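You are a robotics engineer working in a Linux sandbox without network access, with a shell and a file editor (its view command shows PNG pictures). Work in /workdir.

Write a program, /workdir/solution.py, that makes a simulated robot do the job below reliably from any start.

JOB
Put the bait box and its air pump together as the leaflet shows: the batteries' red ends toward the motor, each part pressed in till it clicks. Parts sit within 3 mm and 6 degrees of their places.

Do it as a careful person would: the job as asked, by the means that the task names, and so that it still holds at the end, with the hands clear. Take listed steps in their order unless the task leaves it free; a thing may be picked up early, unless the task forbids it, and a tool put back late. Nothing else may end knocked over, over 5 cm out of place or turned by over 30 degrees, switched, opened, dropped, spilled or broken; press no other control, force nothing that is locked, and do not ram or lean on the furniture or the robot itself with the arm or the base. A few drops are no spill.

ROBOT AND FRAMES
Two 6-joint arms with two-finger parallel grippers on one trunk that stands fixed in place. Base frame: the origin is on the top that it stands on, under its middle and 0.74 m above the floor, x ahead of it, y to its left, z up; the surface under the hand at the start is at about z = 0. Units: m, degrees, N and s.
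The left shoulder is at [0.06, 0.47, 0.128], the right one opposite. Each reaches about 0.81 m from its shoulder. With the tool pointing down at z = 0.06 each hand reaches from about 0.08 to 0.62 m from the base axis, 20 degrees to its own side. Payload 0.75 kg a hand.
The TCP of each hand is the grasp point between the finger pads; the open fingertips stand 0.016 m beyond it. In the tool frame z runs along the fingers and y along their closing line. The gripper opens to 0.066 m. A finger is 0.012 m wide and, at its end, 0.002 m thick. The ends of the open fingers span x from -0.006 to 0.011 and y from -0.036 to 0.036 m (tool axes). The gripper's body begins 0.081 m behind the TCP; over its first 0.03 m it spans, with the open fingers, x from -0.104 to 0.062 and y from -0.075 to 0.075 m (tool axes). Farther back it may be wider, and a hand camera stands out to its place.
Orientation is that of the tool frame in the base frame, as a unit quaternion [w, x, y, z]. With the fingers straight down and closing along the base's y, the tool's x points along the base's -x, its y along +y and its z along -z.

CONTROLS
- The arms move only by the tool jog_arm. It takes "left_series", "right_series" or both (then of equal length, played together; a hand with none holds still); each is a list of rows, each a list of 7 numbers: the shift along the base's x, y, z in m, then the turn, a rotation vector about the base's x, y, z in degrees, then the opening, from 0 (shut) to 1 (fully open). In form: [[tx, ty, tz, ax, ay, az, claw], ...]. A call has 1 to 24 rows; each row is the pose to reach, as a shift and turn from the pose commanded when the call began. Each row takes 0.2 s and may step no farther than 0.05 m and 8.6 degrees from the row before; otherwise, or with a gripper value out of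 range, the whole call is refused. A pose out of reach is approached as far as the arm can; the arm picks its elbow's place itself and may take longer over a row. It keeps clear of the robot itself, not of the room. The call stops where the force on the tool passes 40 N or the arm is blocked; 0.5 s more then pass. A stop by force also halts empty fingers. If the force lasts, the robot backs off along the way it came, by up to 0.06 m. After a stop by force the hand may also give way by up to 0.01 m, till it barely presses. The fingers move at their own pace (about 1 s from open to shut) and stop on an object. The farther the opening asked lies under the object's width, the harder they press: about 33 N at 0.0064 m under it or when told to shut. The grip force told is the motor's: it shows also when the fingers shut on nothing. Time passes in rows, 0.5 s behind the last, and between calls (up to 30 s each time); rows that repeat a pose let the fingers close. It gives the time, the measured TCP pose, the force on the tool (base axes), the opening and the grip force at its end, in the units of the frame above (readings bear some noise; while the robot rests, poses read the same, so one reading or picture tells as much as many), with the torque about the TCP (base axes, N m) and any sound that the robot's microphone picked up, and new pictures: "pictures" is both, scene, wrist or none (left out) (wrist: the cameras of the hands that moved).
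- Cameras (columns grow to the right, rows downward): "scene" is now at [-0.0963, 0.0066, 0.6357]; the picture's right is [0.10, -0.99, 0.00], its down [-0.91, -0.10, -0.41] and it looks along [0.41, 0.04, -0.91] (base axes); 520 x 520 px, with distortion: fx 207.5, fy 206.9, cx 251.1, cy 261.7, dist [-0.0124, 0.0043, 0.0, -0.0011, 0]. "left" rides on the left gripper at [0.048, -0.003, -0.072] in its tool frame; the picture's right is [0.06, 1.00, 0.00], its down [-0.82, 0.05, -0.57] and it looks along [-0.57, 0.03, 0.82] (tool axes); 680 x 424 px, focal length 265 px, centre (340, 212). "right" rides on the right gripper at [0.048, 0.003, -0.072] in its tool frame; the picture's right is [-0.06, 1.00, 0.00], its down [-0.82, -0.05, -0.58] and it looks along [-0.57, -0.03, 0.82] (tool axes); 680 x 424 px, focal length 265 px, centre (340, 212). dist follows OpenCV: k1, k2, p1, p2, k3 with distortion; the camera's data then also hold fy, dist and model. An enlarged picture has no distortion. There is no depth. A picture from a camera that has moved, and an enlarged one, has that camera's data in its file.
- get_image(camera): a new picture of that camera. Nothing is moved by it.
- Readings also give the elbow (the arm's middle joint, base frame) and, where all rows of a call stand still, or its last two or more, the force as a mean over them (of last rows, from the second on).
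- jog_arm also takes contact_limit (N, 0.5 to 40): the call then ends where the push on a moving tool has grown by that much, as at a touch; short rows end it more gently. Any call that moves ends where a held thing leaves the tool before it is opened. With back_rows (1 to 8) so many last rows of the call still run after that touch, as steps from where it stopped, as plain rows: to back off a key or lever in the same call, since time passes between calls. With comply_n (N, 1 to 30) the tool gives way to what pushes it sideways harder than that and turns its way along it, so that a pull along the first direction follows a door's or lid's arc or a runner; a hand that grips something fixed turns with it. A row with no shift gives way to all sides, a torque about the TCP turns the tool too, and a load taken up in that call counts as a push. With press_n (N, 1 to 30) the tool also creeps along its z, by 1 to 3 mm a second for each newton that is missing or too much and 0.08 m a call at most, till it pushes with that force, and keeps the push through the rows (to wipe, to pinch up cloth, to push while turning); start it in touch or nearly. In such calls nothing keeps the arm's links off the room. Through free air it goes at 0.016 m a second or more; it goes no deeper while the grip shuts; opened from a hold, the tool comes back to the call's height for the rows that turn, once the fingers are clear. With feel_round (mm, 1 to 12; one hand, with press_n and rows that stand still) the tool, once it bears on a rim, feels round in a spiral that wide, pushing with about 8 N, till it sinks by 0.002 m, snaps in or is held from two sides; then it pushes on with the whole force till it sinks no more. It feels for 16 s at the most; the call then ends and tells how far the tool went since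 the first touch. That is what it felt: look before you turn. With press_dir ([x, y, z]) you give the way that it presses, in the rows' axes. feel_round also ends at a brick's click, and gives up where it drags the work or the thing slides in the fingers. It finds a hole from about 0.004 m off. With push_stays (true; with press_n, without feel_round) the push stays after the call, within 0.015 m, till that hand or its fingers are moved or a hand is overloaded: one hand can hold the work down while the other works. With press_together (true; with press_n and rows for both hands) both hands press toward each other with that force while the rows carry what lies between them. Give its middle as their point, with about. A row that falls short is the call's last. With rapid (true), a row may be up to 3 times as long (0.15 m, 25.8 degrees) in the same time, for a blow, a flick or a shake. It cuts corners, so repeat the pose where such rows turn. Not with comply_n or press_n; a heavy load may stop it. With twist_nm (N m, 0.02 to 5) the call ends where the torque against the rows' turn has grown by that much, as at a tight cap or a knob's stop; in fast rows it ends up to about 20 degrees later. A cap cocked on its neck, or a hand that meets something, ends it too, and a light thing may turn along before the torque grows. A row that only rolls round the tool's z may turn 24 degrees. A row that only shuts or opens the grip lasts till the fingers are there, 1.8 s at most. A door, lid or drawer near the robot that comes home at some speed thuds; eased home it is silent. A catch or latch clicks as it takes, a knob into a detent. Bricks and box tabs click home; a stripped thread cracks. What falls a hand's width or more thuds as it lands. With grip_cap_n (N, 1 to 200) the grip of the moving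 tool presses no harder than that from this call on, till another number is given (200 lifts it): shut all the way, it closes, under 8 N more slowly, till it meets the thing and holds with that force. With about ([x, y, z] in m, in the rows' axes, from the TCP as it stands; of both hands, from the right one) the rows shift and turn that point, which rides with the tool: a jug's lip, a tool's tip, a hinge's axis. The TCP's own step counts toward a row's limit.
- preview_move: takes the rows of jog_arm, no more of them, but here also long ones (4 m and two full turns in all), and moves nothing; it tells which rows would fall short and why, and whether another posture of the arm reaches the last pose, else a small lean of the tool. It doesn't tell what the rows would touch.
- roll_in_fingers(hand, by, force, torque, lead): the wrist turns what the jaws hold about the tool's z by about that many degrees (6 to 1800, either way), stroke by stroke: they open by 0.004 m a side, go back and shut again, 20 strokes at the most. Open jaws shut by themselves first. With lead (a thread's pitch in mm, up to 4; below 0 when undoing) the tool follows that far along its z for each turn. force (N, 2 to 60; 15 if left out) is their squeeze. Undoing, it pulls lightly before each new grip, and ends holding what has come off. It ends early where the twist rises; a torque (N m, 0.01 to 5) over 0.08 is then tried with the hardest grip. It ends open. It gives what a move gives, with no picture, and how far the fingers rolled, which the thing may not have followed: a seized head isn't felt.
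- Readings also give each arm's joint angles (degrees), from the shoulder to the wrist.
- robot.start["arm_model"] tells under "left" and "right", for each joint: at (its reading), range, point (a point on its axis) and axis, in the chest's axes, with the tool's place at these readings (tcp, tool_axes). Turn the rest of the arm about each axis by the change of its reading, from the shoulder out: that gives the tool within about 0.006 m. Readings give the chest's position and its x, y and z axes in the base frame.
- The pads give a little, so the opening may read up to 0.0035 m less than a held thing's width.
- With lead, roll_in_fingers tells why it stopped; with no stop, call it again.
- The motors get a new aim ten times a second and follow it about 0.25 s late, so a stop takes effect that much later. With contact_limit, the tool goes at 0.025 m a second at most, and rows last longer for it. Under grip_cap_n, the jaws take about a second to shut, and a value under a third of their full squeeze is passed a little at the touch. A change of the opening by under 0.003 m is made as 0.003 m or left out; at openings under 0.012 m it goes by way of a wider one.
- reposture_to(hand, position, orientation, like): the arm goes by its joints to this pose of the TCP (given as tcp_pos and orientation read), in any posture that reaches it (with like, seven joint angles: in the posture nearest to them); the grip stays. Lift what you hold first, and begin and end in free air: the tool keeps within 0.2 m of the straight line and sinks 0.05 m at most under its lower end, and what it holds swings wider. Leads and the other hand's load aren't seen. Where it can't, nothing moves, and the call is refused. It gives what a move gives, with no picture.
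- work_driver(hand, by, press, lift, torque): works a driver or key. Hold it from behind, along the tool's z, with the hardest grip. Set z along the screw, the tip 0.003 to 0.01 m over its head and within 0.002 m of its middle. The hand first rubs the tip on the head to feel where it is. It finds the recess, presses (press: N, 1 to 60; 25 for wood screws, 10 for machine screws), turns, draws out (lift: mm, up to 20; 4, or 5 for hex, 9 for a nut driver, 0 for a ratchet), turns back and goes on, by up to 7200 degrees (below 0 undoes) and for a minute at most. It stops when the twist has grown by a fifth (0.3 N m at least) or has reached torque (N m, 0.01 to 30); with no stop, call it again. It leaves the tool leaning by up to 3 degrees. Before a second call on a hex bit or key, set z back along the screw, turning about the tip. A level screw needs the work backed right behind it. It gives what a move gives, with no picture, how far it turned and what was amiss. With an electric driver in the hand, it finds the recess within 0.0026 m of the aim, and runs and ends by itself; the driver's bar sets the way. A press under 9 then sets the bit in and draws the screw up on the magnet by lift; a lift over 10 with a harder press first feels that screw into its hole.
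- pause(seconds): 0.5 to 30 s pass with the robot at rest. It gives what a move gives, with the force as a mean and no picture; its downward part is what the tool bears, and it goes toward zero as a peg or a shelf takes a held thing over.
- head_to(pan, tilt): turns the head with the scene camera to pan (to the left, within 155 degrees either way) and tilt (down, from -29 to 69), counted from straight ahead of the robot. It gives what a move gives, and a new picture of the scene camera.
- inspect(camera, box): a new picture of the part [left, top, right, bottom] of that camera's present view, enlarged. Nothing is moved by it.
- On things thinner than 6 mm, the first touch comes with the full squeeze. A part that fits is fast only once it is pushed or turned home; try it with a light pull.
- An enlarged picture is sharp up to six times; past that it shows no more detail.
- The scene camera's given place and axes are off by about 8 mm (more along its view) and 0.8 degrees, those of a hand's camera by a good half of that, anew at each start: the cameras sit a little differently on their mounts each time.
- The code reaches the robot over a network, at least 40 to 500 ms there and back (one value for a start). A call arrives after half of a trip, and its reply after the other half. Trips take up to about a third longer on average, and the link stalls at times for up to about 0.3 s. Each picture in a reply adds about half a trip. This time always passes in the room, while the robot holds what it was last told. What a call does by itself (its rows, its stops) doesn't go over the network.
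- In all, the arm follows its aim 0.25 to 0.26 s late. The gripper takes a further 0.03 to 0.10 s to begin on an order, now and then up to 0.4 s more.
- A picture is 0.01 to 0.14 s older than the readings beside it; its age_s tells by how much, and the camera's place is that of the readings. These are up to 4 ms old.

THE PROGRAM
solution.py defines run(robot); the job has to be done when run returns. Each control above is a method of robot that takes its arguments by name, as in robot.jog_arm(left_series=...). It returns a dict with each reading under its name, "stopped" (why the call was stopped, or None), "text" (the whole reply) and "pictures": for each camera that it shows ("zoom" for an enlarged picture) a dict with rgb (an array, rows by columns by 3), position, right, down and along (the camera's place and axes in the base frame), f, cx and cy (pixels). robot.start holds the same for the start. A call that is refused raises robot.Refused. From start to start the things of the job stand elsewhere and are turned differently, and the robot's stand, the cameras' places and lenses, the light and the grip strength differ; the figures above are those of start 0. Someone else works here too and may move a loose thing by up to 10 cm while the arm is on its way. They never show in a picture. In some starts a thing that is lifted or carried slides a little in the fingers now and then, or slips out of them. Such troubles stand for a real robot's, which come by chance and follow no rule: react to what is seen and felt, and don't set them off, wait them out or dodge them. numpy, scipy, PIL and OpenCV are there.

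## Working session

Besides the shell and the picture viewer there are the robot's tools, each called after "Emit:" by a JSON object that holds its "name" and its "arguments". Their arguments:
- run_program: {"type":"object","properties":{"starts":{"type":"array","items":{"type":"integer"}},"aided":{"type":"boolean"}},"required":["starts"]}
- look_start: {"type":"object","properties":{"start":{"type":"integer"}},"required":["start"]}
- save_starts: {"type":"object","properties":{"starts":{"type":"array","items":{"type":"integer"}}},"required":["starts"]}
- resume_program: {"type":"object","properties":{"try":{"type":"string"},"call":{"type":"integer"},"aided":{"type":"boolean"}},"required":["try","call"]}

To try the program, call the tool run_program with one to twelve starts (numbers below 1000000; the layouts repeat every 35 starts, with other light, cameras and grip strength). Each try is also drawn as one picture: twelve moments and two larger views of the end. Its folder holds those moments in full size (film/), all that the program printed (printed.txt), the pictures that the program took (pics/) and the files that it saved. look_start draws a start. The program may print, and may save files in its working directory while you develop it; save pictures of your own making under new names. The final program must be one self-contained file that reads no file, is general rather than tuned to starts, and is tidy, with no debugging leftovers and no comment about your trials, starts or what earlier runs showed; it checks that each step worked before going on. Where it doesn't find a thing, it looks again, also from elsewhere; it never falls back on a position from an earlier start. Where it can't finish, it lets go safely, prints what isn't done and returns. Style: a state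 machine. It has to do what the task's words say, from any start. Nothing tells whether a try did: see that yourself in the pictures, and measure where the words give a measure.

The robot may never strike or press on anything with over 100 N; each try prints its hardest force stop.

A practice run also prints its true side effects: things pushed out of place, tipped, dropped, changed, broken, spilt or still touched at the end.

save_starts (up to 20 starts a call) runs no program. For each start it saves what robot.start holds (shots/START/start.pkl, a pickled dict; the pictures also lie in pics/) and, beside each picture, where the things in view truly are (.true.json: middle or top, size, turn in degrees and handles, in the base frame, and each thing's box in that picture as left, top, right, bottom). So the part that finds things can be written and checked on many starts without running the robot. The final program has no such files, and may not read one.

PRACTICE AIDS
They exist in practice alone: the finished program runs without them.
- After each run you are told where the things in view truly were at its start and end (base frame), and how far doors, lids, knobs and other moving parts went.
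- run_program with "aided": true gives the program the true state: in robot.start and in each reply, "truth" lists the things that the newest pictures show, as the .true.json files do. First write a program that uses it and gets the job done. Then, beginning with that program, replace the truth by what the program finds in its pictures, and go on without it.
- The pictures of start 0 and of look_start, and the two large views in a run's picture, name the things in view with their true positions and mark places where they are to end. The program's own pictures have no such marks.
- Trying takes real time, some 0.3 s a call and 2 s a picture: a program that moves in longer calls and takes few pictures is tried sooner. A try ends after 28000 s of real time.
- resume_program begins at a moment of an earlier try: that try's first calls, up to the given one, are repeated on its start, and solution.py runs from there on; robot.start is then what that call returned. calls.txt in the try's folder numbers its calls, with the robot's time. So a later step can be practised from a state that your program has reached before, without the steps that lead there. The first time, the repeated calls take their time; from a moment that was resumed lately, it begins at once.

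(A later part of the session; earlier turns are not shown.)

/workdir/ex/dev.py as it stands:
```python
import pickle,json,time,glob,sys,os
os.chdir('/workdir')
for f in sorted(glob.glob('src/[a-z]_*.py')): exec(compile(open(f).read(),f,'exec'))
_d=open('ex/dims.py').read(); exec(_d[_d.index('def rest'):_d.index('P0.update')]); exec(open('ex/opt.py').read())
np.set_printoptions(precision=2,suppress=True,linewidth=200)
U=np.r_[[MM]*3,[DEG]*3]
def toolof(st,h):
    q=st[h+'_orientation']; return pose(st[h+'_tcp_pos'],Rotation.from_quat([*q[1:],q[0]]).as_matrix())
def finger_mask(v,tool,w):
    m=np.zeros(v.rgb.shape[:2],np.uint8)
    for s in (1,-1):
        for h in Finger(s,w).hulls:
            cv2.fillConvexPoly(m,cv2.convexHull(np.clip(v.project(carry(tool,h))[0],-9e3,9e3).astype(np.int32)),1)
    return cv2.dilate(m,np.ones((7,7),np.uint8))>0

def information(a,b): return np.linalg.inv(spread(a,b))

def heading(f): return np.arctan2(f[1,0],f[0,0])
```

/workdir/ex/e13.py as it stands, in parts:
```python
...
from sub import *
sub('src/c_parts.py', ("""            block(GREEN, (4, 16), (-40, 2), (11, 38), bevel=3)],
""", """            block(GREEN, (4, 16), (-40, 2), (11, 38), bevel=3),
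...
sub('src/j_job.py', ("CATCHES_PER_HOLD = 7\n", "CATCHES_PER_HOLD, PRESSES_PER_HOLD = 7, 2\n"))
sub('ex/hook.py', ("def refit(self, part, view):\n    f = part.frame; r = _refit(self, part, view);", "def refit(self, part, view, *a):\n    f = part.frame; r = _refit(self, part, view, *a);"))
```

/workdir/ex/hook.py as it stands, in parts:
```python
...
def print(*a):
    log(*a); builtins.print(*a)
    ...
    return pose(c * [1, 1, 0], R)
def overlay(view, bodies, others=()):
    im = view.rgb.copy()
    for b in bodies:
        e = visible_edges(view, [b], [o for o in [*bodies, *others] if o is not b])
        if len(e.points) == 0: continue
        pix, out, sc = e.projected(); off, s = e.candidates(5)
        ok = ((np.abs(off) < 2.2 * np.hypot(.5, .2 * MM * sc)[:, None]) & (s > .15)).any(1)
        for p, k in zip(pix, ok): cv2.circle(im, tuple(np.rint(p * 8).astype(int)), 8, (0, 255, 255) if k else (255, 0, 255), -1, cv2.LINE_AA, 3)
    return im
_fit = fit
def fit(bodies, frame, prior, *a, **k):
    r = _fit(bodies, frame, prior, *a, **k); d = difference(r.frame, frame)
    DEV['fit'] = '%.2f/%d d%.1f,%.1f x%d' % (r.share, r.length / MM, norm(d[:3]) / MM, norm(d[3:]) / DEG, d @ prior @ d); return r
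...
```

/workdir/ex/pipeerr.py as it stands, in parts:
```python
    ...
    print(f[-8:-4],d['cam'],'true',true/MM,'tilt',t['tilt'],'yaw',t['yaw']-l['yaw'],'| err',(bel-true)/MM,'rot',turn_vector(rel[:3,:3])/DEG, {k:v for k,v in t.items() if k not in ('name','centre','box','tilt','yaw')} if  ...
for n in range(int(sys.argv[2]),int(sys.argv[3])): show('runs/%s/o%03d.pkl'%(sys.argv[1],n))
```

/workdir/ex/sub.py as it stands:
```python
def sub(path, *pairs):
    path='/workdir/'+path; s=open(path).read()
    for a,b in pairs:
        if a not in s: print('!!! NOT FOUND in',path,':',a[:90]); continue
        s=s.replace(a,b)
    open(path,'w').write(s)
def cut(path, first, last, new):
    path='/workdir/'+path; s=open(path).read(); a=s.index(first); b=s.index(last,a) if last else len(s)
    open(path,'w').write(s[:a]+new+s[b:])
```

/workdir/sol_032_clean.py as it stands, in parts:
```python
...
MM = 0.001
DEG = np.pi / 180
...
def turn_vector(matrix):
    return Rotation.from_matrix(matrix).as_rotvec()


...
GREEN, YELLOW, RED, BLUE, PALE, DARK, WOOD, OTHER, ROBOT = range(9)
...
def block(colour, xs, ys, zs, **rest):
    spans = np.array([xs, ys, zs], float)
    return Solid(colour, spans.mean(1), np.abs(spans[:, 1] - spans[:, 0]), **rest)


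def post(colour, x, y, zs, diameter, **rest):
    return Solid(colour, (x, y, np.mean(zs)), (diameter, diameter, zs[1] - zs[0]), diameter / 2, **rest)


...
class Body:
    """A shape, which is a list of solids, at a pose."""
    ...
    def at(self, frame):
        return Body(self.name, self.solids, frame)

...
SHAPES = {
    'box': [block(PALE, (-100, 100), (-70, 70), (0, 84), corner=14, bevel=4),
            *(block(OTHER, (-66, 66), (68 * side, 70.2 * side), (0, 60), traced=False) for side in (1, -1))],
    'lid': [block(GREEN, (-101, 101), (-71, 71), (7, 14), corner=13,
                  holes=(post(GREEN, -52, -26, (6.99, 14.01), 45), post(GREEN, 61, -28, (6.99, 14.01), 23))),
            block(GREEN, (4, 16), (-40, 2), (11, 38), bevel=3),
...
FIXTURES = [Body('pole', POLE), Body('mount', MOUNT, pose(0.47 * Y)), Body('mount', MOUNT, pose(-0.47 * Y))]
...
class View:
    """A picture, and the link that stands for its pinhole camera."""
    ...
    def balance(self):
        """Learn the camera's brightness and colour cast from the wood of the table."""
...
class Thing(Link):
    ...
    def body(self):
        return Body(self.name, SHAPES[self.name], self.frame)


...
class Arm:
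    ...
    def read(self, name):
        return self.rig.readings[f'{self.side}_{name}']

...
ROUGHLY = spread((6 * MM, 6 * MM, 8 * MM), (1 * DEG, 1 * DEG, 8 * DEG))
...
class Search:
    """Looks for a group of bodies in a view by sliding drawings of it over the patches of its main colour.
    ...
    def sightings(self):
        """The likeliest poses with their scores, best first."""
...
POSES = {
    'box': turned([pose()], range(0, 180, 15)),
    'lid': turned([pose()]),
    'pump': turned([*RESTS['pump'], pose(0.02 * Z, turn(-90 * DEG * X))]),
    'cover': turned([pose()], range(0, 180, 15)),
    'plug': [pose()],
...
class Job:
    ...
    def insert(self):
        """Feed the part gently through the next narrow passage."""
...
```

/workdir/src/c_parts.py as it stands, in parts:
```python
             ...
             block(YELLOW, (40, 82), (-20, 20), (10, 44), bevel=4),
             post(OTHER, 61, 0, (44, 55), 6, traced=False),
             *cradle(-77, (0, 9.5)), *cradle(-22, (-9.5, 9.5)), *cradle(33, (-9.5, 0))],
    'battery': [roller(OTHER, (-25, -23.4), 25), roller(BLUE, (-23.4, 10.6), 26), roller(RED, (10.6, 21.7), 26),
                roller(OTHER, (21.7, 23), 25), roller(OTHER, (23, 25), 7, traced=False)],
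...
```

```bash
cd /workdir && cat src/d_vision.py | sed -n 95,252p; cat ex/drop.py ex/drop2.py
```

```text
        inside = ((pixels >= margin) & (pixels < self.size - margin)).all(-1)
        spots = np.clip(pixels, 0, self.size - 1).astype(int)
        return inside & (self.masked[spots[..., 1], spots[..., 0]] == 0)


@dataclass
class Edges:
    """The visible outline points of some bodies in one view."""
    view: View
    points: np.ndarray
    normals: np.ndarray
    inside: np.ndarray
    outside: np.ndarray
    length: float

    @property
    def extent(self):
        return len(self.points) * self.length

    def projected(self):
        """Pixels, outward directions in the picture, and pixels per metre."""
        pixels, depth = self.view.project(self.points)
        local = self.normals @ self.view.frame[:3, :3]
        return pixels, unit(local[:, :2]), self.view.focal / depth

    def slopes(self, pivot):
        """How each point moves along its outward direction, in pixels, when the bodies are nudged about the pivot."""
        pixels, outward, scale = self.projected()
        slant = (outward * (pixels - self.view.centre)).sum(1) / self.view.focal
        gradient = (np.c_[outward, -slant] * scale[:, None]) @ self.view.frame[:3, :3].T
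        return np.c_[gradient, np.cross(self.points - pivot, gradient)]

    def response(self, reach):
        """For each point and each offset within reach: how well an edge there fits the colours expected."""
        pixels, outward, _ = self.projected()
        offsets = np.arange(-reach - 3, reach + 4)
        spots = (pixels[:, None] + offsets[:, None] * outward[:, None]).astype(np.float32)
        along = (outward[:, None, ::-1] * (1, -1)).astype(np.float32)
        logs = np.mean([cv2.remap(self.view.logs, spots + k * along, None, cv2.INTER_LINEAR,
                                  borderMode=cv2.BORDER_REPLICATE) for k in (-1, 0, 1)], 0)
        values = np.exp(logs / 2)
        strength = norm(values[:, 4:-2] - values[:, 2:-4])
        inner, outer = (logs[:, :-6] + logs[:, 1:-5]) / 2, (logs[:, 6:] + logs[:, 5:-1]) / 2
        match = np.zeros_like(strength)
        for colour in np.unique(self.inside):
            rows = self.inside == colour
            own, beyond = tint(inner[rows], colour), tint(outer[rows], colour)
            match[rows] = soft(3 * own + 1) * soft(3 * (own - beyond) - 2) * soft(2 + (colour == DARK) * 2 - 2 * beyond)
        for colour in set(self.outside) & set(VIVID):
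            rows = self.outside == colour
            match[rows] *= 0.15 + 0.85 * soft(2 * tint(outer[rows], colour) + 1.5)
        return strength, match * np.tanh(strength / 0.8) * self.view.shows(spots[:, 3:-3])

    def candidates(self, reach):
        """Offsets and scores of the three best edges near each point."""
        strength, score = self.response(reach)
        before, middle, after = strength[:, :-2], strength[:, 1:-1], strength[:, 2:]
        peaks = np.where((middle >= before) & (middle > after), score[:, 1:-1], 0)
        best = np.argsort(-peaks, axis=1)[:, :3]
        before, middle, after, peaks = (np.take_along_axis(a, best, 1) for a in (before, middle, after, peaks))
        fine = 0.5 * (before - after) / np.minimum(before - 2 * middle + after, -1e-6)
        return best - reach + 1 + np.clip(fine, -0.5, 0.5), peaks


def visible_edges(view, bodies, others):
    """The outline of the bodies where it stands against another colour and nothing hides it."""
    depth = min(max(norm(body.frame[:3, 3] - view.eye), 0.1) for body in bodies)
    step = np.clip(5 * depth / view.focal, 1.2 * MM, 4 * MM)
    points, normals, inside = (np.concatenate(a) for a in zip(*[body.outline(view.eye, step) for body in bodies]))
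    pixels, depth = view.project(points)
    near = view.shows(pixels) & (depth > 0.02)
    points, normals, inside = points[near], normals[near], inside[near]
    one_pixel = normals * depth[near, None] / view.focal
    beside, within = points + 0.3 * MM * normals + 1.5 * one_pixel - view.eye, points - 3 * one_pixel - view.eye
    met, outside = cast([*bodies, *others, *view.robot], view.eye, unit(beside))
    keep = (met > norm(beside) - 2.5 * MM) & (outside != inside) & ~((outside == ROBOT) & (inside == DARK))
    met, _ = cast([*others, *view.robot], view.eye, unit(within))
    keep &= (met > norm(within) - 2.5 * MM) & ((inside != OTHER) | np.isin(outside, VIVID))
    keep &= np.isin(inside, VIVID) | (outside != NOTHING) | view.over_table(pixels[near])
    own = cast(bodies, view.eye, unit(points - normals * 0.5 * MM - view.eye))[1]
    keep &= (own == inside) | (own == NOTHING)
    plain = inside == OTHER
    normals[plain], inside[plain], outside[plain] = -normals[plain], outside[plain], OTHER
    return Edges(view, points[keep], normals[keep], inside[keep], outside[keep], step)


# ---------------------------------------------------------------- fitting shapes to pictures

@dataclass
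class Fit:
    """A fitted pose, with the share and the length of the visible outline that lie on edges there."""
    frame: np.ndarray
    evidence: np.ndarray
    share: float
    length: float


def coarse_step(outlines, pivot, covariance, random):
    """Search the prior's range at random for the nudge that lays the outlines on matching edges."""
    root = np.linalg.cholesky(covariance)
    tables = []
    for edges in outlines:
        slopes = edges.slopes(pivot)
        reach = int(np.clip(2.5 * np.percentile(norm(slopes @ root), 80), 6, 90))
        tables.append((slopes, reach, edges.response(reach)[1].astype(np.float32)))
    best = np.zeros((1, 6))
    for width in (1.0, 0.5, 0.25, 0.12, 0.06):
        trials = np.vstack([best, best[random.integers(len(best), size=700)] + width * random.normal(size=(700, 6))])
        total = -0.004 * (trials ** 2).sum(1) * sum(len(slopes) for slopes, _, _ in tables)
        for slopes, reach, score in tables:
            blur = max(1.0, width * reach / 8)
            widened = cv2.GaussianBlur(cv2.dilate(score, np.ones((1, 2 * int(blur / 2) + 1), np.uint8)),
                                       (2 * int(3 * blur) + 1, 1), blur)
            offsets = np.rint(trials @ (slopes @ root).T).astype(int)
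            found = widened[np.arange(len(slopes)), np.clip(offsets + reach, 0, 2 * reach)]
            total += (found * (np.abs(offsets) <= reach)).sum(1)
        best = trials[np.argsort(-total)[:12]]
    return root @ best[0]


def fit(bodies, frame, prior, views, others=(), search=True):
    """Move bodies that ride on a frame until their outlines lie on the pictures' edges.

    The prior is the information on the frame as given; the evidence returned is that of the pictures alone.
    Blur makes outlines look a little swollen or shrunk, which is fitted along as a seventh unknown.
    """
    start, result = frame, Fit(frame, np.zeros((6, 6)), 0.0, 0.0)
    mounts = [inverse(frame) @ body.frame for body in bodies]

    def outlines():
        moved = [body.at(frame @ mount) for body, mount in zip(bodies, mounts)]
        return [edges for edges in (visible_edges(view, moved, others) for view in views) if len(edges.points) > 3]

    random = np.random.default_rng(0)
    for narrowing in (1.0, 0.15) if search else ():
        if seen := outlines():
            frame = nudged(frame, coarse_step(seen, frame[:3, 3], np.linalg.inv(prior) * narrowing, random))
    for reach, widths in ((10, (5, 4, 3, 2)), (6, (3, 2, 1.5, 1)), (4, (1.5, 1, 1, 1))):
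        if not (seen := outlines()):
            return result
        slopes = np.pad(np.vstack([edges.slopes(frame[:3, 3]) for edges in seen]), ((0, 0), (0, 1)), constant_values=1)
        offsets, scores = (np.vstack(a) for a in zip(*[edges.candidates(reach) for edges in seen]))
        noise = np.concatenate([np.hypot(0.5, 0.2 * MM * edges.projected()[2]) for edges in seen])
        lengths = np.concatenate([np.full(len(edges.points), edges.length) for edges in seen])
        step, behind, known = np.zeros(7), np.r_[difference(frame, start), 0], block_diag(prior, SWELLING ** -2)
        for width in widths:
            misses = offsets - (slopes @ step)[:, None]
            likely = scores * np.exp(-0.5 * (misses / (1.3 * width * noise[:, None])) ** 2)
            likely /= likely.sum(1, keepdims=True) + 0.15
            weight = likely.sum(1) * lengths / 0.012 / noise ** 2
            evidence = slopes.T @ (slopes * weight[:, None])
            pull = slopes.T @ ((likely * misses).sum(1) * lengths / 0.012 / noise ** 2)
            step += np.linalg.solve(evidence + known, pull - known @ (behind + step))
        frame = nudged(frame, step[:6])
        evidence = evidence[:6, :6] - np.outer(evidence[6, :6], evidence[6, :6]) / (evidence[6, 6] + known[6, 6])
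        close = ((np.abs(offsets - (slopes @ step)[:, None]) < 2.2 * noise[:, None]) & (scores > 0.15)).any(1)
        result = Fit(frame, evidence, lengths[close].sum() / lengths.sum(), lengths[close].sum())
    return result

# ===== practice only: let chosen parts fall once while they are carried
_travel = Cell.travel
def travel(self, arm, goal, then=None):
    if 'drops' not in DEV:
        rs = DEV['rs'] = np.random.default_rng(int(self.rig.robot.start['pictures']['scene']['rgb'].sum()))
        DEV['drops'] = ['pipe', str(rs.choice(['pump', 'cover', 'plug', 'pump', 'cover', 'lid']))]
    if arm.load and arm.load.name in DEV['drops']:
        DEV['drops'].remove(arm.load.name)
        postures = route(arm, goal, self.bodies(arm.load))
        n = int(DEV['rs'].integers(0, min(6, len(postures))))
        if n: arm.drive(postures[:n])
        log('  FORCED DROP at', fmt(arm.load.frame))
        arm.grip(arm.read('grip_width') + 0.02); arm.grip(0)
        raise Trouble('dropped on purpose')
    return _travel(self, arm, goal, then)
Cell.travel = travel


# ===== practice only: let chosen parts fall once over their seats
_insert = Job.insert
def insert(self):
    if 'drops' not in DEV:
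        rs = DEV['rs'] = np.random.default_rng(int(self.rig.robot.start['pictures']['scene']['rgb'].sum()))
        DEV['drops'] = [str(n) for n in rs.choice(['lid', 'pump', 'battery', 'cover', 'pipe', 'plug'], 3, replace=False)]
    arm = self.arm
    if self.part.name in DEV['drops']:
        DEV['drops'].remove(self.part.name)
        arm.settle(self.over_target(DEV['rs'].uniform(PASSAGES[self.part.name][0][0] * MM, self.height)), sideways=4 * MM, angle=3 * DEG)
        log('  FORCED DROP at', (self.height / MM).round()); DEV['story'].append('DROP%d' % (self.height / MM))
        arm.grip(arm.read('grip_width') + 0.02); arm.move(arm.tool.frame @ pose(-0.03 * Z)); arm.grip(0)
        raise Trouble('dropped on purpose')
    return _insert(self)
Job.insert = insert
```

```bash
cd /workdir && sed -n 1,95p src/d_vision.py; cat runs/032_start25/pics/186_zoom.json | head -c 700; echo; cat ex/plan_test.py | head -40
```

```text
# ---------------------------------------------------------------- pictures

TABLE_COLOUR = np.array([5.22, 5.01, 4.71])
SWELLING = 0.4  # pixels
WORK_AREA = np.array([[-0.06, -0.54], [0.75, 0.63]])


def soft(value):
    return 0.5 + 0.5 * np.tanh(value)


def tint(logs, colour):
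    """How far log RGB values lean to a colour; about zero on the colour's border, one well inside it."""
    red, blue = logs[..., 0] - logs[..., 1], logs[..., 2] - logs[..., 1]
    light = logs.max(-1)
    if colour == GREEN:
        return np.minimum((-red - 0.06) / 0.12, (0.04 - blue) / 0.08)
    if colour == YELLOW:
        return np.minimum((-blue - 1.3 * red - 0.27) / 0.2, (red + 0.12) / 0.08)
    if colour == RED:
        return (red + 0.8 * blue - 0.2) / 0.18
    if colour == BLUE:
        return np.minimum((blue - red - 0.25) / 0.25, (blue - 0.06) / 0.12)
    if colour == WOOD:
        return np.min([(red - blue - 0.28) / 0.12, (red - 0.02) / 0.08, -tint(logs, RED), -tint(logs, YELLOW)], 0)
    if colour == PALE:
        # Glare adds white to the wood, so what is left of a bright pixel's hue counts for more.
        warmth = np.maximum((red - blue) * np.exp(3 * np.maximum(logs.mean(-1) - TABLE_COLOUR.mean(), 0)), blue - red)
        return np.min([(0.35 - warmth) / 0.14, (red + 0.12) / 0.05, (light - 4.3) / 0.3], 0)
    return (5.3 - light) / 0.4 - np.maximum(light - logs.min(-1) - 0.2, 0) / 0.16 - np.maximum(-red - 0.1, 0) / 0.1


def camera_frame(picture):
    """The camera's pose as read, with x to the right, y down and z along the view."""
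    axes = np.c_[picture['right'], picture['down'], picture['along']]
    return pose(picture['position'], Rotation.from_matrix(axes).as_matrix())


class View:
    """A picture, and the link that stands for its pinhole camera."""

    def __init__(self, picture, camera):
        self.rgb, self.focal = picture['rgb'], picture['f']
        self.centre = np.array([picture['cx'], picture['cy']]) - 0.5
        self.camera, self.frame = camera, camera.frame
        self.logs = np.log(cv2.GaussianBlur(self.rgb.astype(np.float32), (0, 0), 0.6) + 10) - camera.colour_cast
        self.size = np.array(self.rgb.shape[1::-1])
        self.robot = []
        self.masked = np.zeros(self.rgb.shape[:2], np.uint8)

    @property
    def eye(self):
        return self.frame[:3, 3]

    def project(self, points):
        local = carry(inverse(self.frame), points)
        depth = np.maximum(local[..., 2], 0.005)
        return local[..., :2] / depth[..., None] * self.focal + self.centre, depth

    def rays(self, pixels):
        flat = (np.asarray(pixels, float) - self.centre) / self.focal
        return unit(np.concatenate([flat, np.ones_like(flat[..., :1])], -1)) @ self.frame[:3, :3].T

    def at_height(self, pixels, height):
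        rays = self.rays(pixels)
        return self.eye + rays * ((height - self.eye[2]) / np.minimum(rays[..., 2:], -1e-3))

    def grid(self, stride, first=(0, 0), last=None):
        """Pixels a stride apart, from a first cell of the grid to a last one."""
        last = self.size // stride if last is None else last
        return np.stack(np.meshgrid(*map(np.arange, first, last)), -1) * stride

    def over_table(self, pixels, height=0.0):
        spots = self.at_height(pixels, height)[..., :2]
        return self.shows(pixels) & ((spots > WORK_AREA[0]) & (spots < WORK_AREA[1])).all(-1)

    def balance(self):
        """Learn the camera's brightness and colour cast from the wood of the table."""
        pixels = self.grid(4)
        pixels = pixels[self.over_table(pixels) & (self.rays(pixels)[..., 2] < -0.6)]
        logs = self.logs[pixels[:, 1], pixels[:, 0]]
        wood = logs[logs[:, 0] - logs[:, 2] > 0.28]
        if len(wood) > 200:
            excess = (np.median(wood, 0) - TABLE_COLOUR).astype(np.float32)
            self.logs, self.camera.colour_cast = self.logs - excess, self.camera.colour_cast + excess

    def mask(self, points):
        """Leave out the part of the picture that the hull of these points covers."""
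        hull = cv2.convexHull(np.clip(self.project(points)[0], -9000, 9000).astype(np.int32))
        cv2.fillConvexPoly(self.masked, hull, 1)
        cv2.polylines(self.masked, [hull], True, 1, 7)

    def shows(self, pixels, margin=4):
        inside = ((pixels >= margin) & (pixels < self.size - margin)).all(-1)
{"position": [-0.0857, 0.0, 0.6449], "right": [0.0007, -1.0, 0.0], "down": [-0.849, -0.0006, -0.5285], "along": [0.5285, 0.0004, -0.849], "f": 685.5, "cx": -61.6, "cy": 239.2, "age_s": 0.038}
exec(open('/workdir/ex/dev.py').read())
class Fake:
    def __init__(s,st): s.start=st
def world(s):
    st=pickle.load(open(f'shots/{s}/start.pkl','rb')); T=json.load(open(f'shots/{s}/pics/000_scene.true.json'))['things']
    B=[]
    for t in T:
        if t['name'] in NAMES: B.append(Body(NAMES[t['name']],SHAPES[NAMES[t['name']]],rest(NAMES[t['name']],t)))
        if t['name']=='parts stand': R=turn(t['yaw']*DEG*Z); B.append(Body('stand',SHAPES['stand'],pose(np.array(t['centre'])*[1,1,0]+R@[.05,0,0],R)))
        if 'leaflet' in t['name']: R=turn(t['yaw']*DEG*Z); B.append(Body('leaflet',SHAPES['leaflet'],pose(np.array(t['centre'])*[1,1,0]-R@[0,.096,0],R)))
    return Rig(Fake(st)),B
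if __name__=='__main__':
  for s in range(25):
    rig,B=world(s); box=[b for b in B if b.name=='box'][0]; out=[]; t0=time.time()
    for yaw in (0,180):
        lid=box.frame@seats(0,0,78,(yaw,))[0]; pump=lid@seats(0,38,14)[0]
        G={'lid':[[lid]],'pump':[[pump]],'battery':[[pump@seats(x,0,23)[0]] for x in (-49.6,5.6)],'cover':[[pump@f for f in seats(-22,0,10,(0,180))]],'pipe':[[lid@seats(61,-28,-57)[0]]],'plug':[[lid@f for f in seats(-52,-26,6,range(0,360,30))]]}
        W=list(B); row=[]
        for name in G:
            for b,goals in zip([b for b in B if b.name==name],G[name]):
                W.remove(b); r=best_transfer(rig.arms,name,b.frame,goals,W+FIXTURES); W.append(b.at(goals[0]))
                row.append('%s %s%4.1f'%(name[:3],r.arm.side[0] if r.arm else '-',r.cost))
        out.append(' '.join(row))
    print('%2d'%s,' | '.join(out),'%.1f'%(time.time()-t0))
```

```bash
cd /workdir && for r in 030_start148 031_start149 031_start162; do echo "#### $r"; awk '/== SEARCH pump/{p=1} p{print} /== CHOOSE/{if(p) exit}' runs/$r/log.txt | grep -v "refit pump False" | cut -c1-210 | grep -v -E "look [0-9]+ [a-z]+: $"; done
```

```text
#### 030_start148
== SEARCH pump left call 140 t 205 
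  locate pump False 0.1s
  locate pump False 0.1s
  look 54 scene: box 0.84/228 d2.5,0.1 x1; lid 0.98/888 d0.6,0.1 x0; cove 1.00/384 d0.7,0.0 x0; plug 0.98/232 d0.7,0.0 x0; batt 0.91/172 d0.2,0.1 x0; batt 0.79/148 d0.1,0.1 x0
  look 55 scene: cove 1.00/384 d1.1,0.0 x0
  look 56 scene: NO-box 0.43/36 d2.0,0.1 x0; lid 1.00/488 d0.5,0.0 x0; batt 0.85/44 d0.2,0.0 x0; batt 0.74/140 d0.1,0.1 x0; pipe 1.00/356 d1.3,0.1 x0
  locate pump False 2.2s
  locate pump False 2.2s
  locate pump False 0.2s
  locate pump False 0.1s
  locate pump False 2.3s
  locate pump False 13.4s
  locate pump False 3.5s
  look 70 left: NO-box 0.58/60 d0.6,0.1 x0; lid 0.96/388 d0.7,0.0 x0; plug 0.97/240 d0.4,0.0 x0; batt 0.73/152 d0.6,0.0 x0; batt 0.80/144 d0.3,0.1 x0; pipe 0.75/36 d0.2,0.0 x0; cove 1.00/40 d0.1,0.0 x0
  locate pump False 0.1s
  locate pump False 0.8s
  look 75 left: box 0.62/84 d1.2,0.1 x0; lid 0.93/568 d1.9,0.3 x6; cove 1.00/384 d0.5,0.1 x0; plug 0.90/72 d0.2,0.0 x0; batt 0.81/172 d0.5,0.0 x1; batt 0.83/156 d0.3,0.0 x0; NO-pipe 0.54/28 d0.1,0.0 x0
  locate pump False 0.5s
  locate pump False 0.1s
  look 80 left: lid 1.00/68 d0.1,0.0 x0; cove 1.00/384 d0.7,0.1 x0; plug 1.00/188 d0.5,0.1 x0; box 0.82/36 d1.3,0.1 x1
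  locate pump False 0.1s
  locate pump False 0.1s
  look 85 left: box 0.70/76 d2.4,0.2 x1; lid 0.88/456 d2.6,0.1 x6; cove 1.00/384 d1.4,0.2 x2; plug 1.00/232 d0.6,0.1 x0; batt 0.82/160 d0.6,0.1 x0; batt 0.77/148 d0.4,0.0 x0
  locate pump False 0.1s
  locate pump False 0.9s
  look 90 left: box 0.84/184 d1.5,0.1 x0; lid 0.89/700 d2.0,0.2 x7; cove 1.00/384 d0.5,0.0 x0; plug 0.97/228 d0.6,0.0 x0; batt 0.81/152 d0.5,0.1 x0; batt 0.92/180 d0.5,0.1 x0
  locate pump False 0.1s
  locate pump False 0.1s
  look 95 left: box 0.91/268 d3.1,0.4 x4; lid 0.95/752 d1.5,0.4 x4; cove 1.00/52 d0.9,0.1 x0; plug 0.93/216 d0.7,0.1 x0; NO-pipe 0.28/20 d0.3,0.0 x0
  locate pump [ 111 -166    0]/[   0    0 -172] 1.7s
  look 96 left: pump 0.86/396 d0.4,0.3 x0
  TRUTH bait box [217 -60  43] y144 t0; bait box lid [217 -60  97] y-36 t0; air pump [ 110 -169   28] y-173 t0; battery [ 498 -138   13] y-27 t0; battery [439 -65  13] y-156 t0; battery cover [521 218  17] y175
== CHOOSE pump left call 165 t 264 
#### 031_start149
== SEARCH pump right call 134 t 180 
  locate pump False 1.5s
  locate pump False 0.1s
  look 53 scene: box 0.99/268 d1.5,0.0 x0; lid 0.99/896 d0.4,0.0 x0; cove 1.00/384 d0.4,0.0 x0; plug 0.98/204 d0.8,0.0 x0; batt 0.81/152 d0.2,0.1 x0; pipe 0.93/156 d0.7,0.1 x0
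  look 54 scene: box 1.00/104 d1.2,0.0 x0; lid 1.00/304 d0.2,0.0 x0; cove 1.00/80 d0.3,0.0 x0; plug 1.00/208 d0.7,0.0 x0
  look 55 scene: batt 0.76/116 d0.2,0.1 x0; batt 0.94/184 d0.1,0.0 x0; pipe 0.98/352 d0.7,0.2 x0
  locate pump False 2.4s
  locate pump False 5.6s
  locate pump False 0.9s
  locate pump False 0.1s
  locate pump False 0.1s
  locate pump False 0.9s
  locate pump False 1.1s
  look 69 left: box 0.94/128 d2.1,0.2 x1; lid 0.81/356 d4.2,0.8 x19; cove 1.00/384 d0.8,0.1 x0; plug 1.00/176 d1.0,0.0 x0; batt 0.70/128 d0.5,0.0 x0; batt 0.87/184 d1.4,0.2 x2; pipe 0.62/64 d0.1,0.0 x0
  locate pump False 0.1s
  locate pump False 0.1s
  look 74 left: box 0.86/172 d1.5,0.2 x1; lid 0.95/532 d0.6,0.2 x0; cove 1.00/232 d1.8,0.1 x3; plug 1.00/176 d1.4,0.0 x0; batt 0.80/148 d0.2,0.1 x0; batt 0.84/184 d0.8,0.1 x0; NO-pipe 0.57/68 d0.2,0.0 x0
  locate pump [ 121 -244    0]/[  0   0 172] 0.8s
  look 75 left: pump 0.73/580 d1.3,0.2 x0
  TRUTH bait box [214  46  43] y163 t0; bait box lid [214  46  97] y162 t0; air pump [ 116 -247   28] y172 t0; battery [ 285 -405   13] y4 t0; battery [455 -84  13] y-52 t0; battery cover [430  52  17] y77 t0; 
== CHOOSE pump right call 146 t 204 
#### 031_start162
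== SEARCH pump left call 188 t 228 
  locate pump False 0.1s
  locate pump False 0.1s
  look 74 scene: box 1.00/172 d2.4,0.0 x0; lid 0.99/896 d0.3,0.1 x0; cove 1.00/80 d0.3,0.0 x0; plug 0.98/224 d0.7,0.0 x0; batt 0.86/168 d0.1,0.0 x0; batt 0.85/160 d0.1,0.0 x0
  look 75 scene: box 1.00/84 d1.2,0.0 x0; lid 0.99/532 d0.3,0.0 x0; cove 1.00/384 d0.1,0.0 x0; plug 0.98/172 d0.5,0.0 x0
  look 76 scene: batt 0.85/136 d0.1,0.0 x0; pipe 0.99/368 d1.9,0.1 x0
  locate pump False 1.0s
  locate pump False 1.2s
  locate pump False 0.1s
  locate pump False 0.1s
  locate pump False 1.1s
  locate pump False 1.7s
  look 89 left: box 0.95/224 d3.3,0.3 x3; lid 0.93/448 d1.6,0.2 x8; cove 1.00/384 d1.5,0.1 x1; plug 0.97/232 d0.7,0.1 x2; batt 0.85/140 d0.5,0.1 x0; batt 0.82/184 d0.6,0.0 x1; NO-pipe 0.08/8 d0.1,0.0 x0
  locate pump False 0.1s
  locate pump False 0.1s
  look 94 left: box 0.94/176 d1.8,0.3 x2; lid 0.98/584 d0.9,0.1 x1; plug 1.00/164 d1.2,0.1 x0; batt 0.83/156 d0.4,0.1 x0; batt 0.90/184 d0.6,0.0 x0; NO-pipe 0.08/8 d0.2,0.0 x0
  locate pump False 0.8s
  locate pump False 0.8s
  look 99 left: box 0.92/92 d0.5,0.1 x0; lid 1.00/140 d0.8,0.0 x0; cove 1.00/384 d0.7,0.1 x0; plug 0.91/128 d0.9,0.0 x0; batt 0.88/144 d0.7,0.1 x0; batt 0.88/168 d0.7,0.0 x0
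  locate pump False 0.1s
  locate pump False 0.1s
  look 104 left: box 0.79/88 d1.9,0.3 x1; cove 1.00/148 d1.4,0.2 x2; plug 0.98/220 d1.3,0.1 x3; batt 0.83/200 d0.4,0.0 x0; batt 0.87/164 d0.2,0.0 x0; NO-pipe 0.00/0 d0.1,0.0 x0
  locate pump False 0.6s
  locate pump False 0.1s
  look 109 left: box 1.00/160 d4.9,0.5 x8; lid 0.85/220 d5.9,0.3 x21; cove 1.00/252 d2.0,0.2 x6; plug 0.98/232 d0.6,0.2 x2; batt 0.87/188 d1.8,0.2 x9; batt 0.87/164 d0.4,0.1 x1; NO-pipe 0.00/0 d0.0,0.0 x0
  locate pump [ 143 -161    0]/[  0   0 129] 0.7s
  look 110 left: pump 0.72/524 d3.5,1.0 x1
  TRUTH bait box [148  95  43] y-46 t0; bait box lid [148  95  97] y-45 t0; air pump [ 136 -163   28] y128 t0; battery [230 -82  13] y145 t0; battery [313 -36  13] y17 t0; battery cover [449 355  17] y-132 t0; 
== CHOOSE pump left call 209 t 266 
```

```bash
cd /workdir && cat > ex/up.py <<'E'
import sys; exec(open('/workdir/ex/dev.py').read())
h=open('ex/hook.py').read(); exec(h[h.index('def overlay'):h.index('_fit = fit')])
class Cam:
    def __init__(s,f): s.frame=f; s.colour_cast=0
def load(path):
    d=pickle.load(open(path,'rb')); rgb=cv2.imdecode(d['rgb'],1); cam=Cam(d['frame'])
    v=View(dict(rgb=rgb,f=d['focal'],cx=d['centre'][0]+.5,cy=d['centre'][1]+.5),cam); v.balance(); v.masked=cv2.imdecode(d['masked'],0)
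    B=[Body(n,SHAPES[n],f) for n,f in d['things'] if n!='pump']+FIXTURES
    return v,B,d
def fmt(f): return '%s/%s' % (np.round(f[:3, 3] / MM).astype(int), np.round(turn_vector(f[:3, :3]) / DEG).astype(int))
CASES=[('030_start148',54),('030_start148',56),('031_start149',53),('031_start149',55),('031_start162',74),('031_start162',76)]
if __name__=='__main__':
  ims=[]
  for r,n in CASES:
    v,B,d=load('runs/%s/o%03d.pkl'%(r,n)); body=Body('pump',SHAPES['pump'])
    S=Search(v,[body],POSES['pump'],B); R=S.sightings(); print(r,n,'stride',S.stride,'height',S.height,[(t['centre'],t['yaw']) for t in d['truth'] if t['name']=='air pump'])
    for sc,f in R[:5]:
        res=fit([body.at(f)],f,np.linalg.inv(ROUGHLY),[v],B); print('   %.2f'%sc,fmt(f),'share %.2f len %.2f'%(res.share,res.length),fmt(res.frame))
    if R:
        f=fit([body.at(R[0][1])],R[0][1],np.linalg.inv(ROUGHLY),[v],B).frame; ims.append(overlay(v,[body.at(f)],B))
    else: ims.append(v.rgb)
  cv2.imwrite('v/a.png',np.vstack([np.hstack(ims[k:k+3]) for k in (0,3)])[...,::-1])
E
python3 ex/up.py
```

```text
030_start148 54 stride 2 height 0.005 [([0.11, -0.169, 0.028], -173.0)]
   0.71 [  -7 -155   20]/[90  0  0] share 0.61 len 0.18 [ -10 -164   12]/[88  6  5]
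   0.70 [  47 -240   20]/[62 80 80] share 0.54 len 0.16 [  40 -242   12]/[65 75 76]
   0.69 [  87 -229   20]/[-62 -80  80] share 0.57 len 0.18 [  83 -235   13]/[-65 -76  75]
   0.68 [  29 -237   20]/[69 69 69] share 0.51 len 0.15 [  38 -241   16]/[65 74 76]
030_start148 56 stride 2 height 0.005 [([0.11, -0.169, 0.028], -173.0)]
   0.73 [  15 -124   20]/[-76  58 -58] share 0.35 len 0.16 [  24 -124    6]/[-73  64 -62]
   0.71 [  -8 -154   20]/[90  0  0] share 0.75 len 0.16 [ -10 -164   14]/[88  6  5]
   0.69 [  -8 -198   20]/[-90   0   0] share 0.52 len 0.11 [  -4 -208   10]/[-91  -5   6]
   0.65 [   1 -212   20]/[-89 -12  12] share 0.51 len 0.11 [  -2 -211    4]/[-90  -5   6]
031_start149 53 stride 2 height 0.005 [([0.116, -0.247, 0.028], 172.0)]
   0.54 [ 126 -220   20]/[ -16 -119  119] share 0.61 len 0.30 [ 122 -222   21]/[  -8 -119  127]
   0.50 [  55 -217   20]/[   0 -127  127] share 0.52 len 0.19 [  56 -217    9]/[  -8 -119  127]
   0.47 [ 107 -218   20]/[90  0  0] share 0.50 len 0.25 [ 115 -222   19]/[86 -6 -6]
   0.47 [ 121 -238    0]/[  0   0 165] share 0.76 len 0.38 [ 121 -246   -2]/[  0   0 172]
031_start149 55 stride 2 height 0.005 [([0.116, -0.247, 0.028], 172.0)]
   0.71 [   8 -201   20]/[ 89 -12 -12] share 0.52 len 0.17 [   6 -210   12]/[89 -6 -7]
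   0.66 [  -4 -242   20]/[-89  12 -12] share 0.36 len 0.11 [  -2 -251   17]/[-91   8  -6]
   0.65 [  -1 -259   20]/[-90   0   0] share 0.38 len 0.12 [   0 -255   11]/[-91   7  -5]
   0.65 [   1 -216   20]/[90  0  0] share 0.51 len 0.17 [   6 -212    9]/[89 -5 -6]
031_start162 74 stride 2 height 0.005 [([0.136, -0.163, 0.028], 128.0)]
   0.59 [ 44 -86  20]/[-85  35 -35] share 0.33 len 0.19 [ 52 -83  10]/[-82  39 -40]
   0.58 [ 76 -54  20]/[ 85 -35 -35] share 0.29 len 0.15 [ 85 -55  14]/[ 86 -40 -39]
   0.57 [ 125 -175   20]/[ 42 101 101] share 0.56 len 0.40 [ 129 -176    4]/[ 46  95 100]
   0.54 [ 166 -102   20]/[  30 -110 -110] share 0.28 len 0.21 [167 -94  13]/[  38 -105 -106]
031_start162 76 stride 2 height 0.005 [([0.136, -0.163, 0.028], 128.0)]
   0.67 [ 76 -55  20]/[ 85 -35 -35] share 0.44 len 0.16 [ 84 -55  14]/[ 86 -40 -39]
   0.67 [ 92 -50  20]/[ 81 -47 -47] share 0.45 len 0.16 [ 87 -55   7]/[ 85 -41 -40]
   0.64 [131 -54  20]/[ -42  101 -101] share 0.45 len 0.20 [137 -59  21]/[ -35  104 -104]
   0.63 [ 44 -86  20]/[-85  35 -35] share 0.43 len 0.20 [ 52 -83  10]/[-81  39 -40]
```

View /workdir/v/a.png

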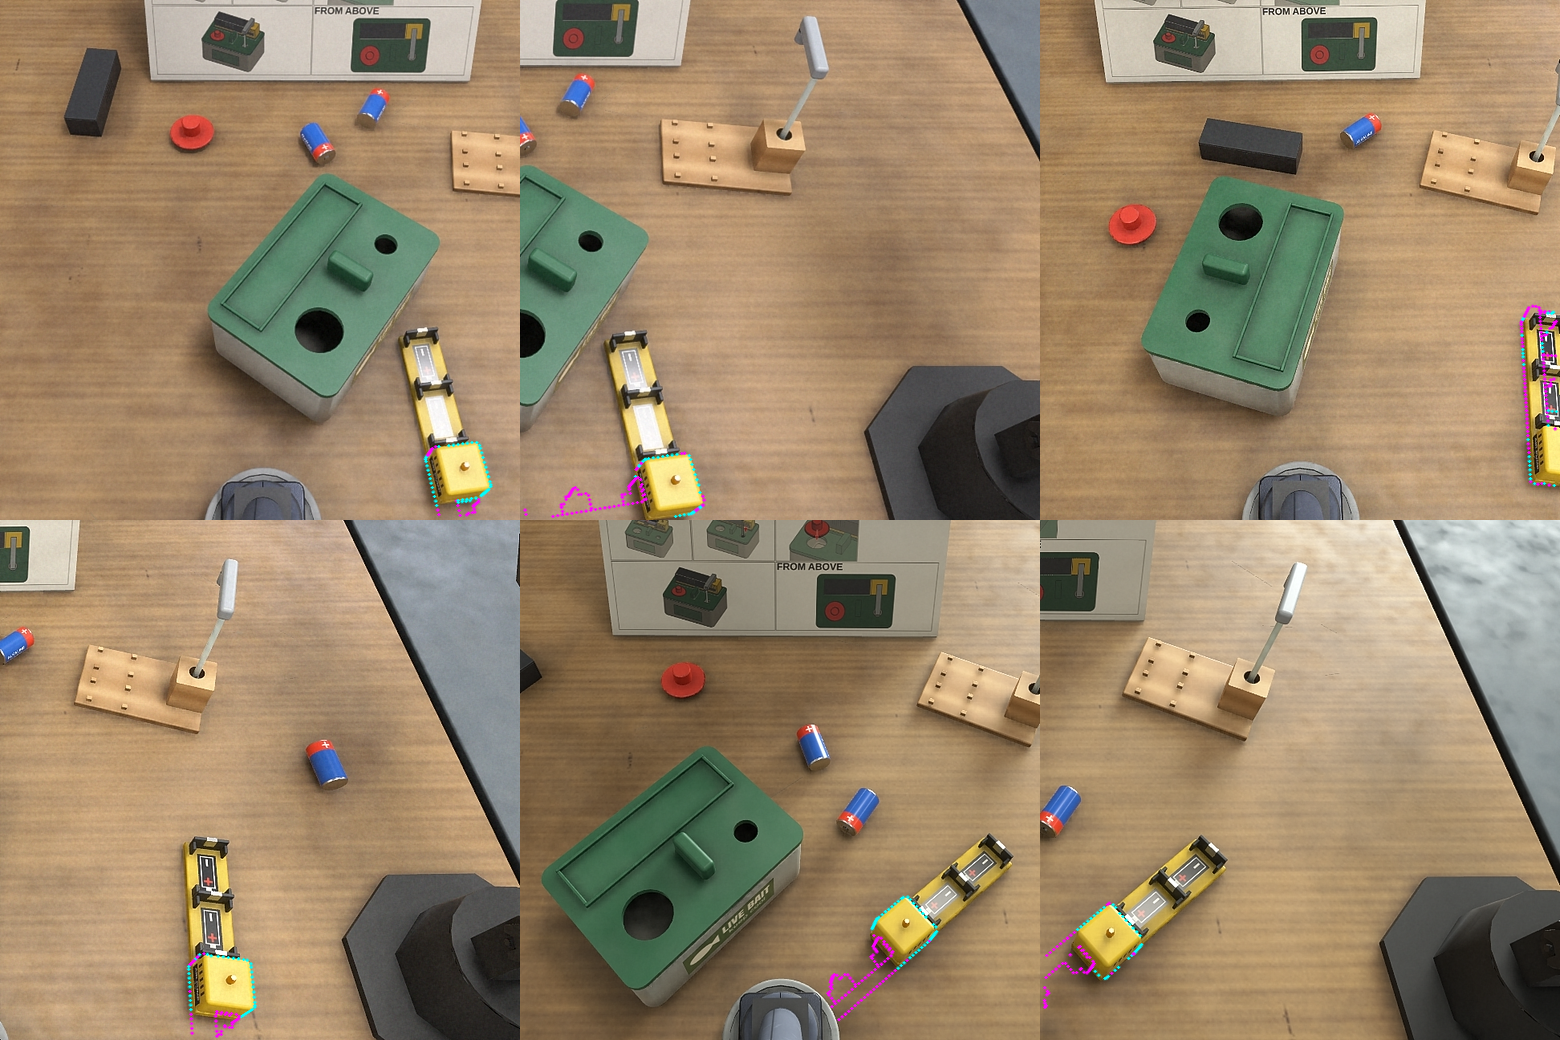

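```bash
cd /workdir && python3 - <<'E'
import sys; sys.path.insert(0,'ex')
from sub import sub
sub('src/c_parts.py', ("             post(OTHER, 61, 0, (44, 55), 6, traced=False),\n",
 "             post(OTHER, 61, 0, (44, 55), 6, traced=False),\n             *(block(OTHER, (x - 22, x + 22), (-9.5, 9.5), (10, 10.2), traced=False) for x in (5.5, -49.5)),\n"))
E
python3 ex/up.py
```

```text
030_start148 54 stride 2 height 0.005 [([0.11, -0.169, 0.028], -173.0)]
   0.71 [  -7 -155   20]/[90  0  0] share 0.61 len 0.18 [ -10 -164   12]/[88  6  5]
   0.70 [  87 -229   20]/[-62 -80  80] share 0.57 len 0.18 [  83 -235   13]/[-65 -76  75]
   0.70 [  73 -237   20]/[-69 -69  69] share 0.56 len 0.18 [  83 -235   13]/[-65 -76  75]
   0.70 [  47 -240   20]/[62 80 80] share 0.54 len 0.16 [  40 -242   12]/[65 75 76]
030_start148 56 stride 2 height 0.005 [([0.11, -0.169, 0.028], -173.0)]
   0.73 [  15 -124   20]/[-76  58 -58] share 0.35 len 0.16 [  24 -124    6]/[-73  64 -62]
   0.71 [  -8 -154   20]/[90  0  0] share 0.75 len 0.16 [ -10 -164   14]/[88  6  5]
   0.69 [  -8 -198   20]/[-90   0   0] share 0.52 len 0.11 [  -4 -208   10]/[-91  -5   6]
   0.65 [   1 -212   20]/[-89 -12  12] share 0.51 len 0.11 [  -2 -211    4]/[-90  -5   6]
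031_start149 53 stride 2 height 0.005 [([0.116, -0.247, 0.028], 172.0)]
   0.58 [ 119 -242    0]/[  0   0 165] share 0.78 len 0.39 [ 121 -246   -2]/[  0   0 172]
   0.54 [ 126 -220   20]/[ -16 -119  119] share 0.61 len 0.30 [ 122 -222   21]/[  -8 -119  127]
   0.50 [  55 -217   20]/[   0 -127  127] share 0.52 len 0.19 [  56 -217    9]/[  -8 -119  127]
   0.48 [ 113 -262   20]/[ 16 119 119] share 0.45 len 0.16 [ 119 -267   19]/[  7 125 125]
031_start149 55 stride 2 height 0.005 [([0.116, -0.247, 0.028], 172.0)]
   0.71 [   8 -201   20]/[ 89 -12 -12] share 0.52 len 0.17 [   6 -210   12]/[89 -6 -7]
   0.67 [  -4 -242   20]/[-89  12 -12] share 0.36 len 0.11 [  -2 -251   17]/[-91   8  -6]
   0.66 [   1 -259   20]/[-90   0   0] share 0.40 len 0.12 [   0 -255    9]/[-91   7  -6]
   0.65 [   1 -216   20]/[90  0  0] share 0.51 len 0.17 [   6 -212    9]/[89 -5 -6]
031_start162 74 stride 2 height 0.005 [([0.136, -0.163, 0.028], 128.0)]
   0.60 [ 76 -54  20]/[ 85 -35 -35] share 0.29 len 0.15 [ 85 -54  14]/[ 86 -41 -40]
   0.59 [ 44 -86  20]/[-85  35 -35] share 0.33 len 0.19 [ 52 -83  10]/[-82  39 -40]
   0.59 [ 166 -102   20]/[  30 -110 -110] share 0.28 len 0.21 [167 -94  13]/[  38 -105 -106]
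   0.57 [ 125 -175   20]/[ 42 101 101] share 0.56 len 0.40 [ 129 -176    4]/[ 46  95 100]
031_start162 76 stride 2 height 0.005 [([0.136, -0.163, 0.028], 128.0)]
   0.70 [ 76 -55  20]/[ 85 -35 -35] share 0.45 len 0.16 [ 84 -55  15]/[ 86 -40 -39]
   0.69 [ 92 -50  20]/[ 81 -47 -47] share 0.48 len 0.17 [ 87 -55   8]/[ 85 -41 -40]
   0.64 [131 -54  20]/[ -42  101 -101] share 0.45 len 0.20 [137 -59  21]/[ -35  104 -104]
   0.63 [144 -70   0]/[   0    0 -135] share 0.35 len 0.20 [149 -73   8]/[   3    3 -141]
```

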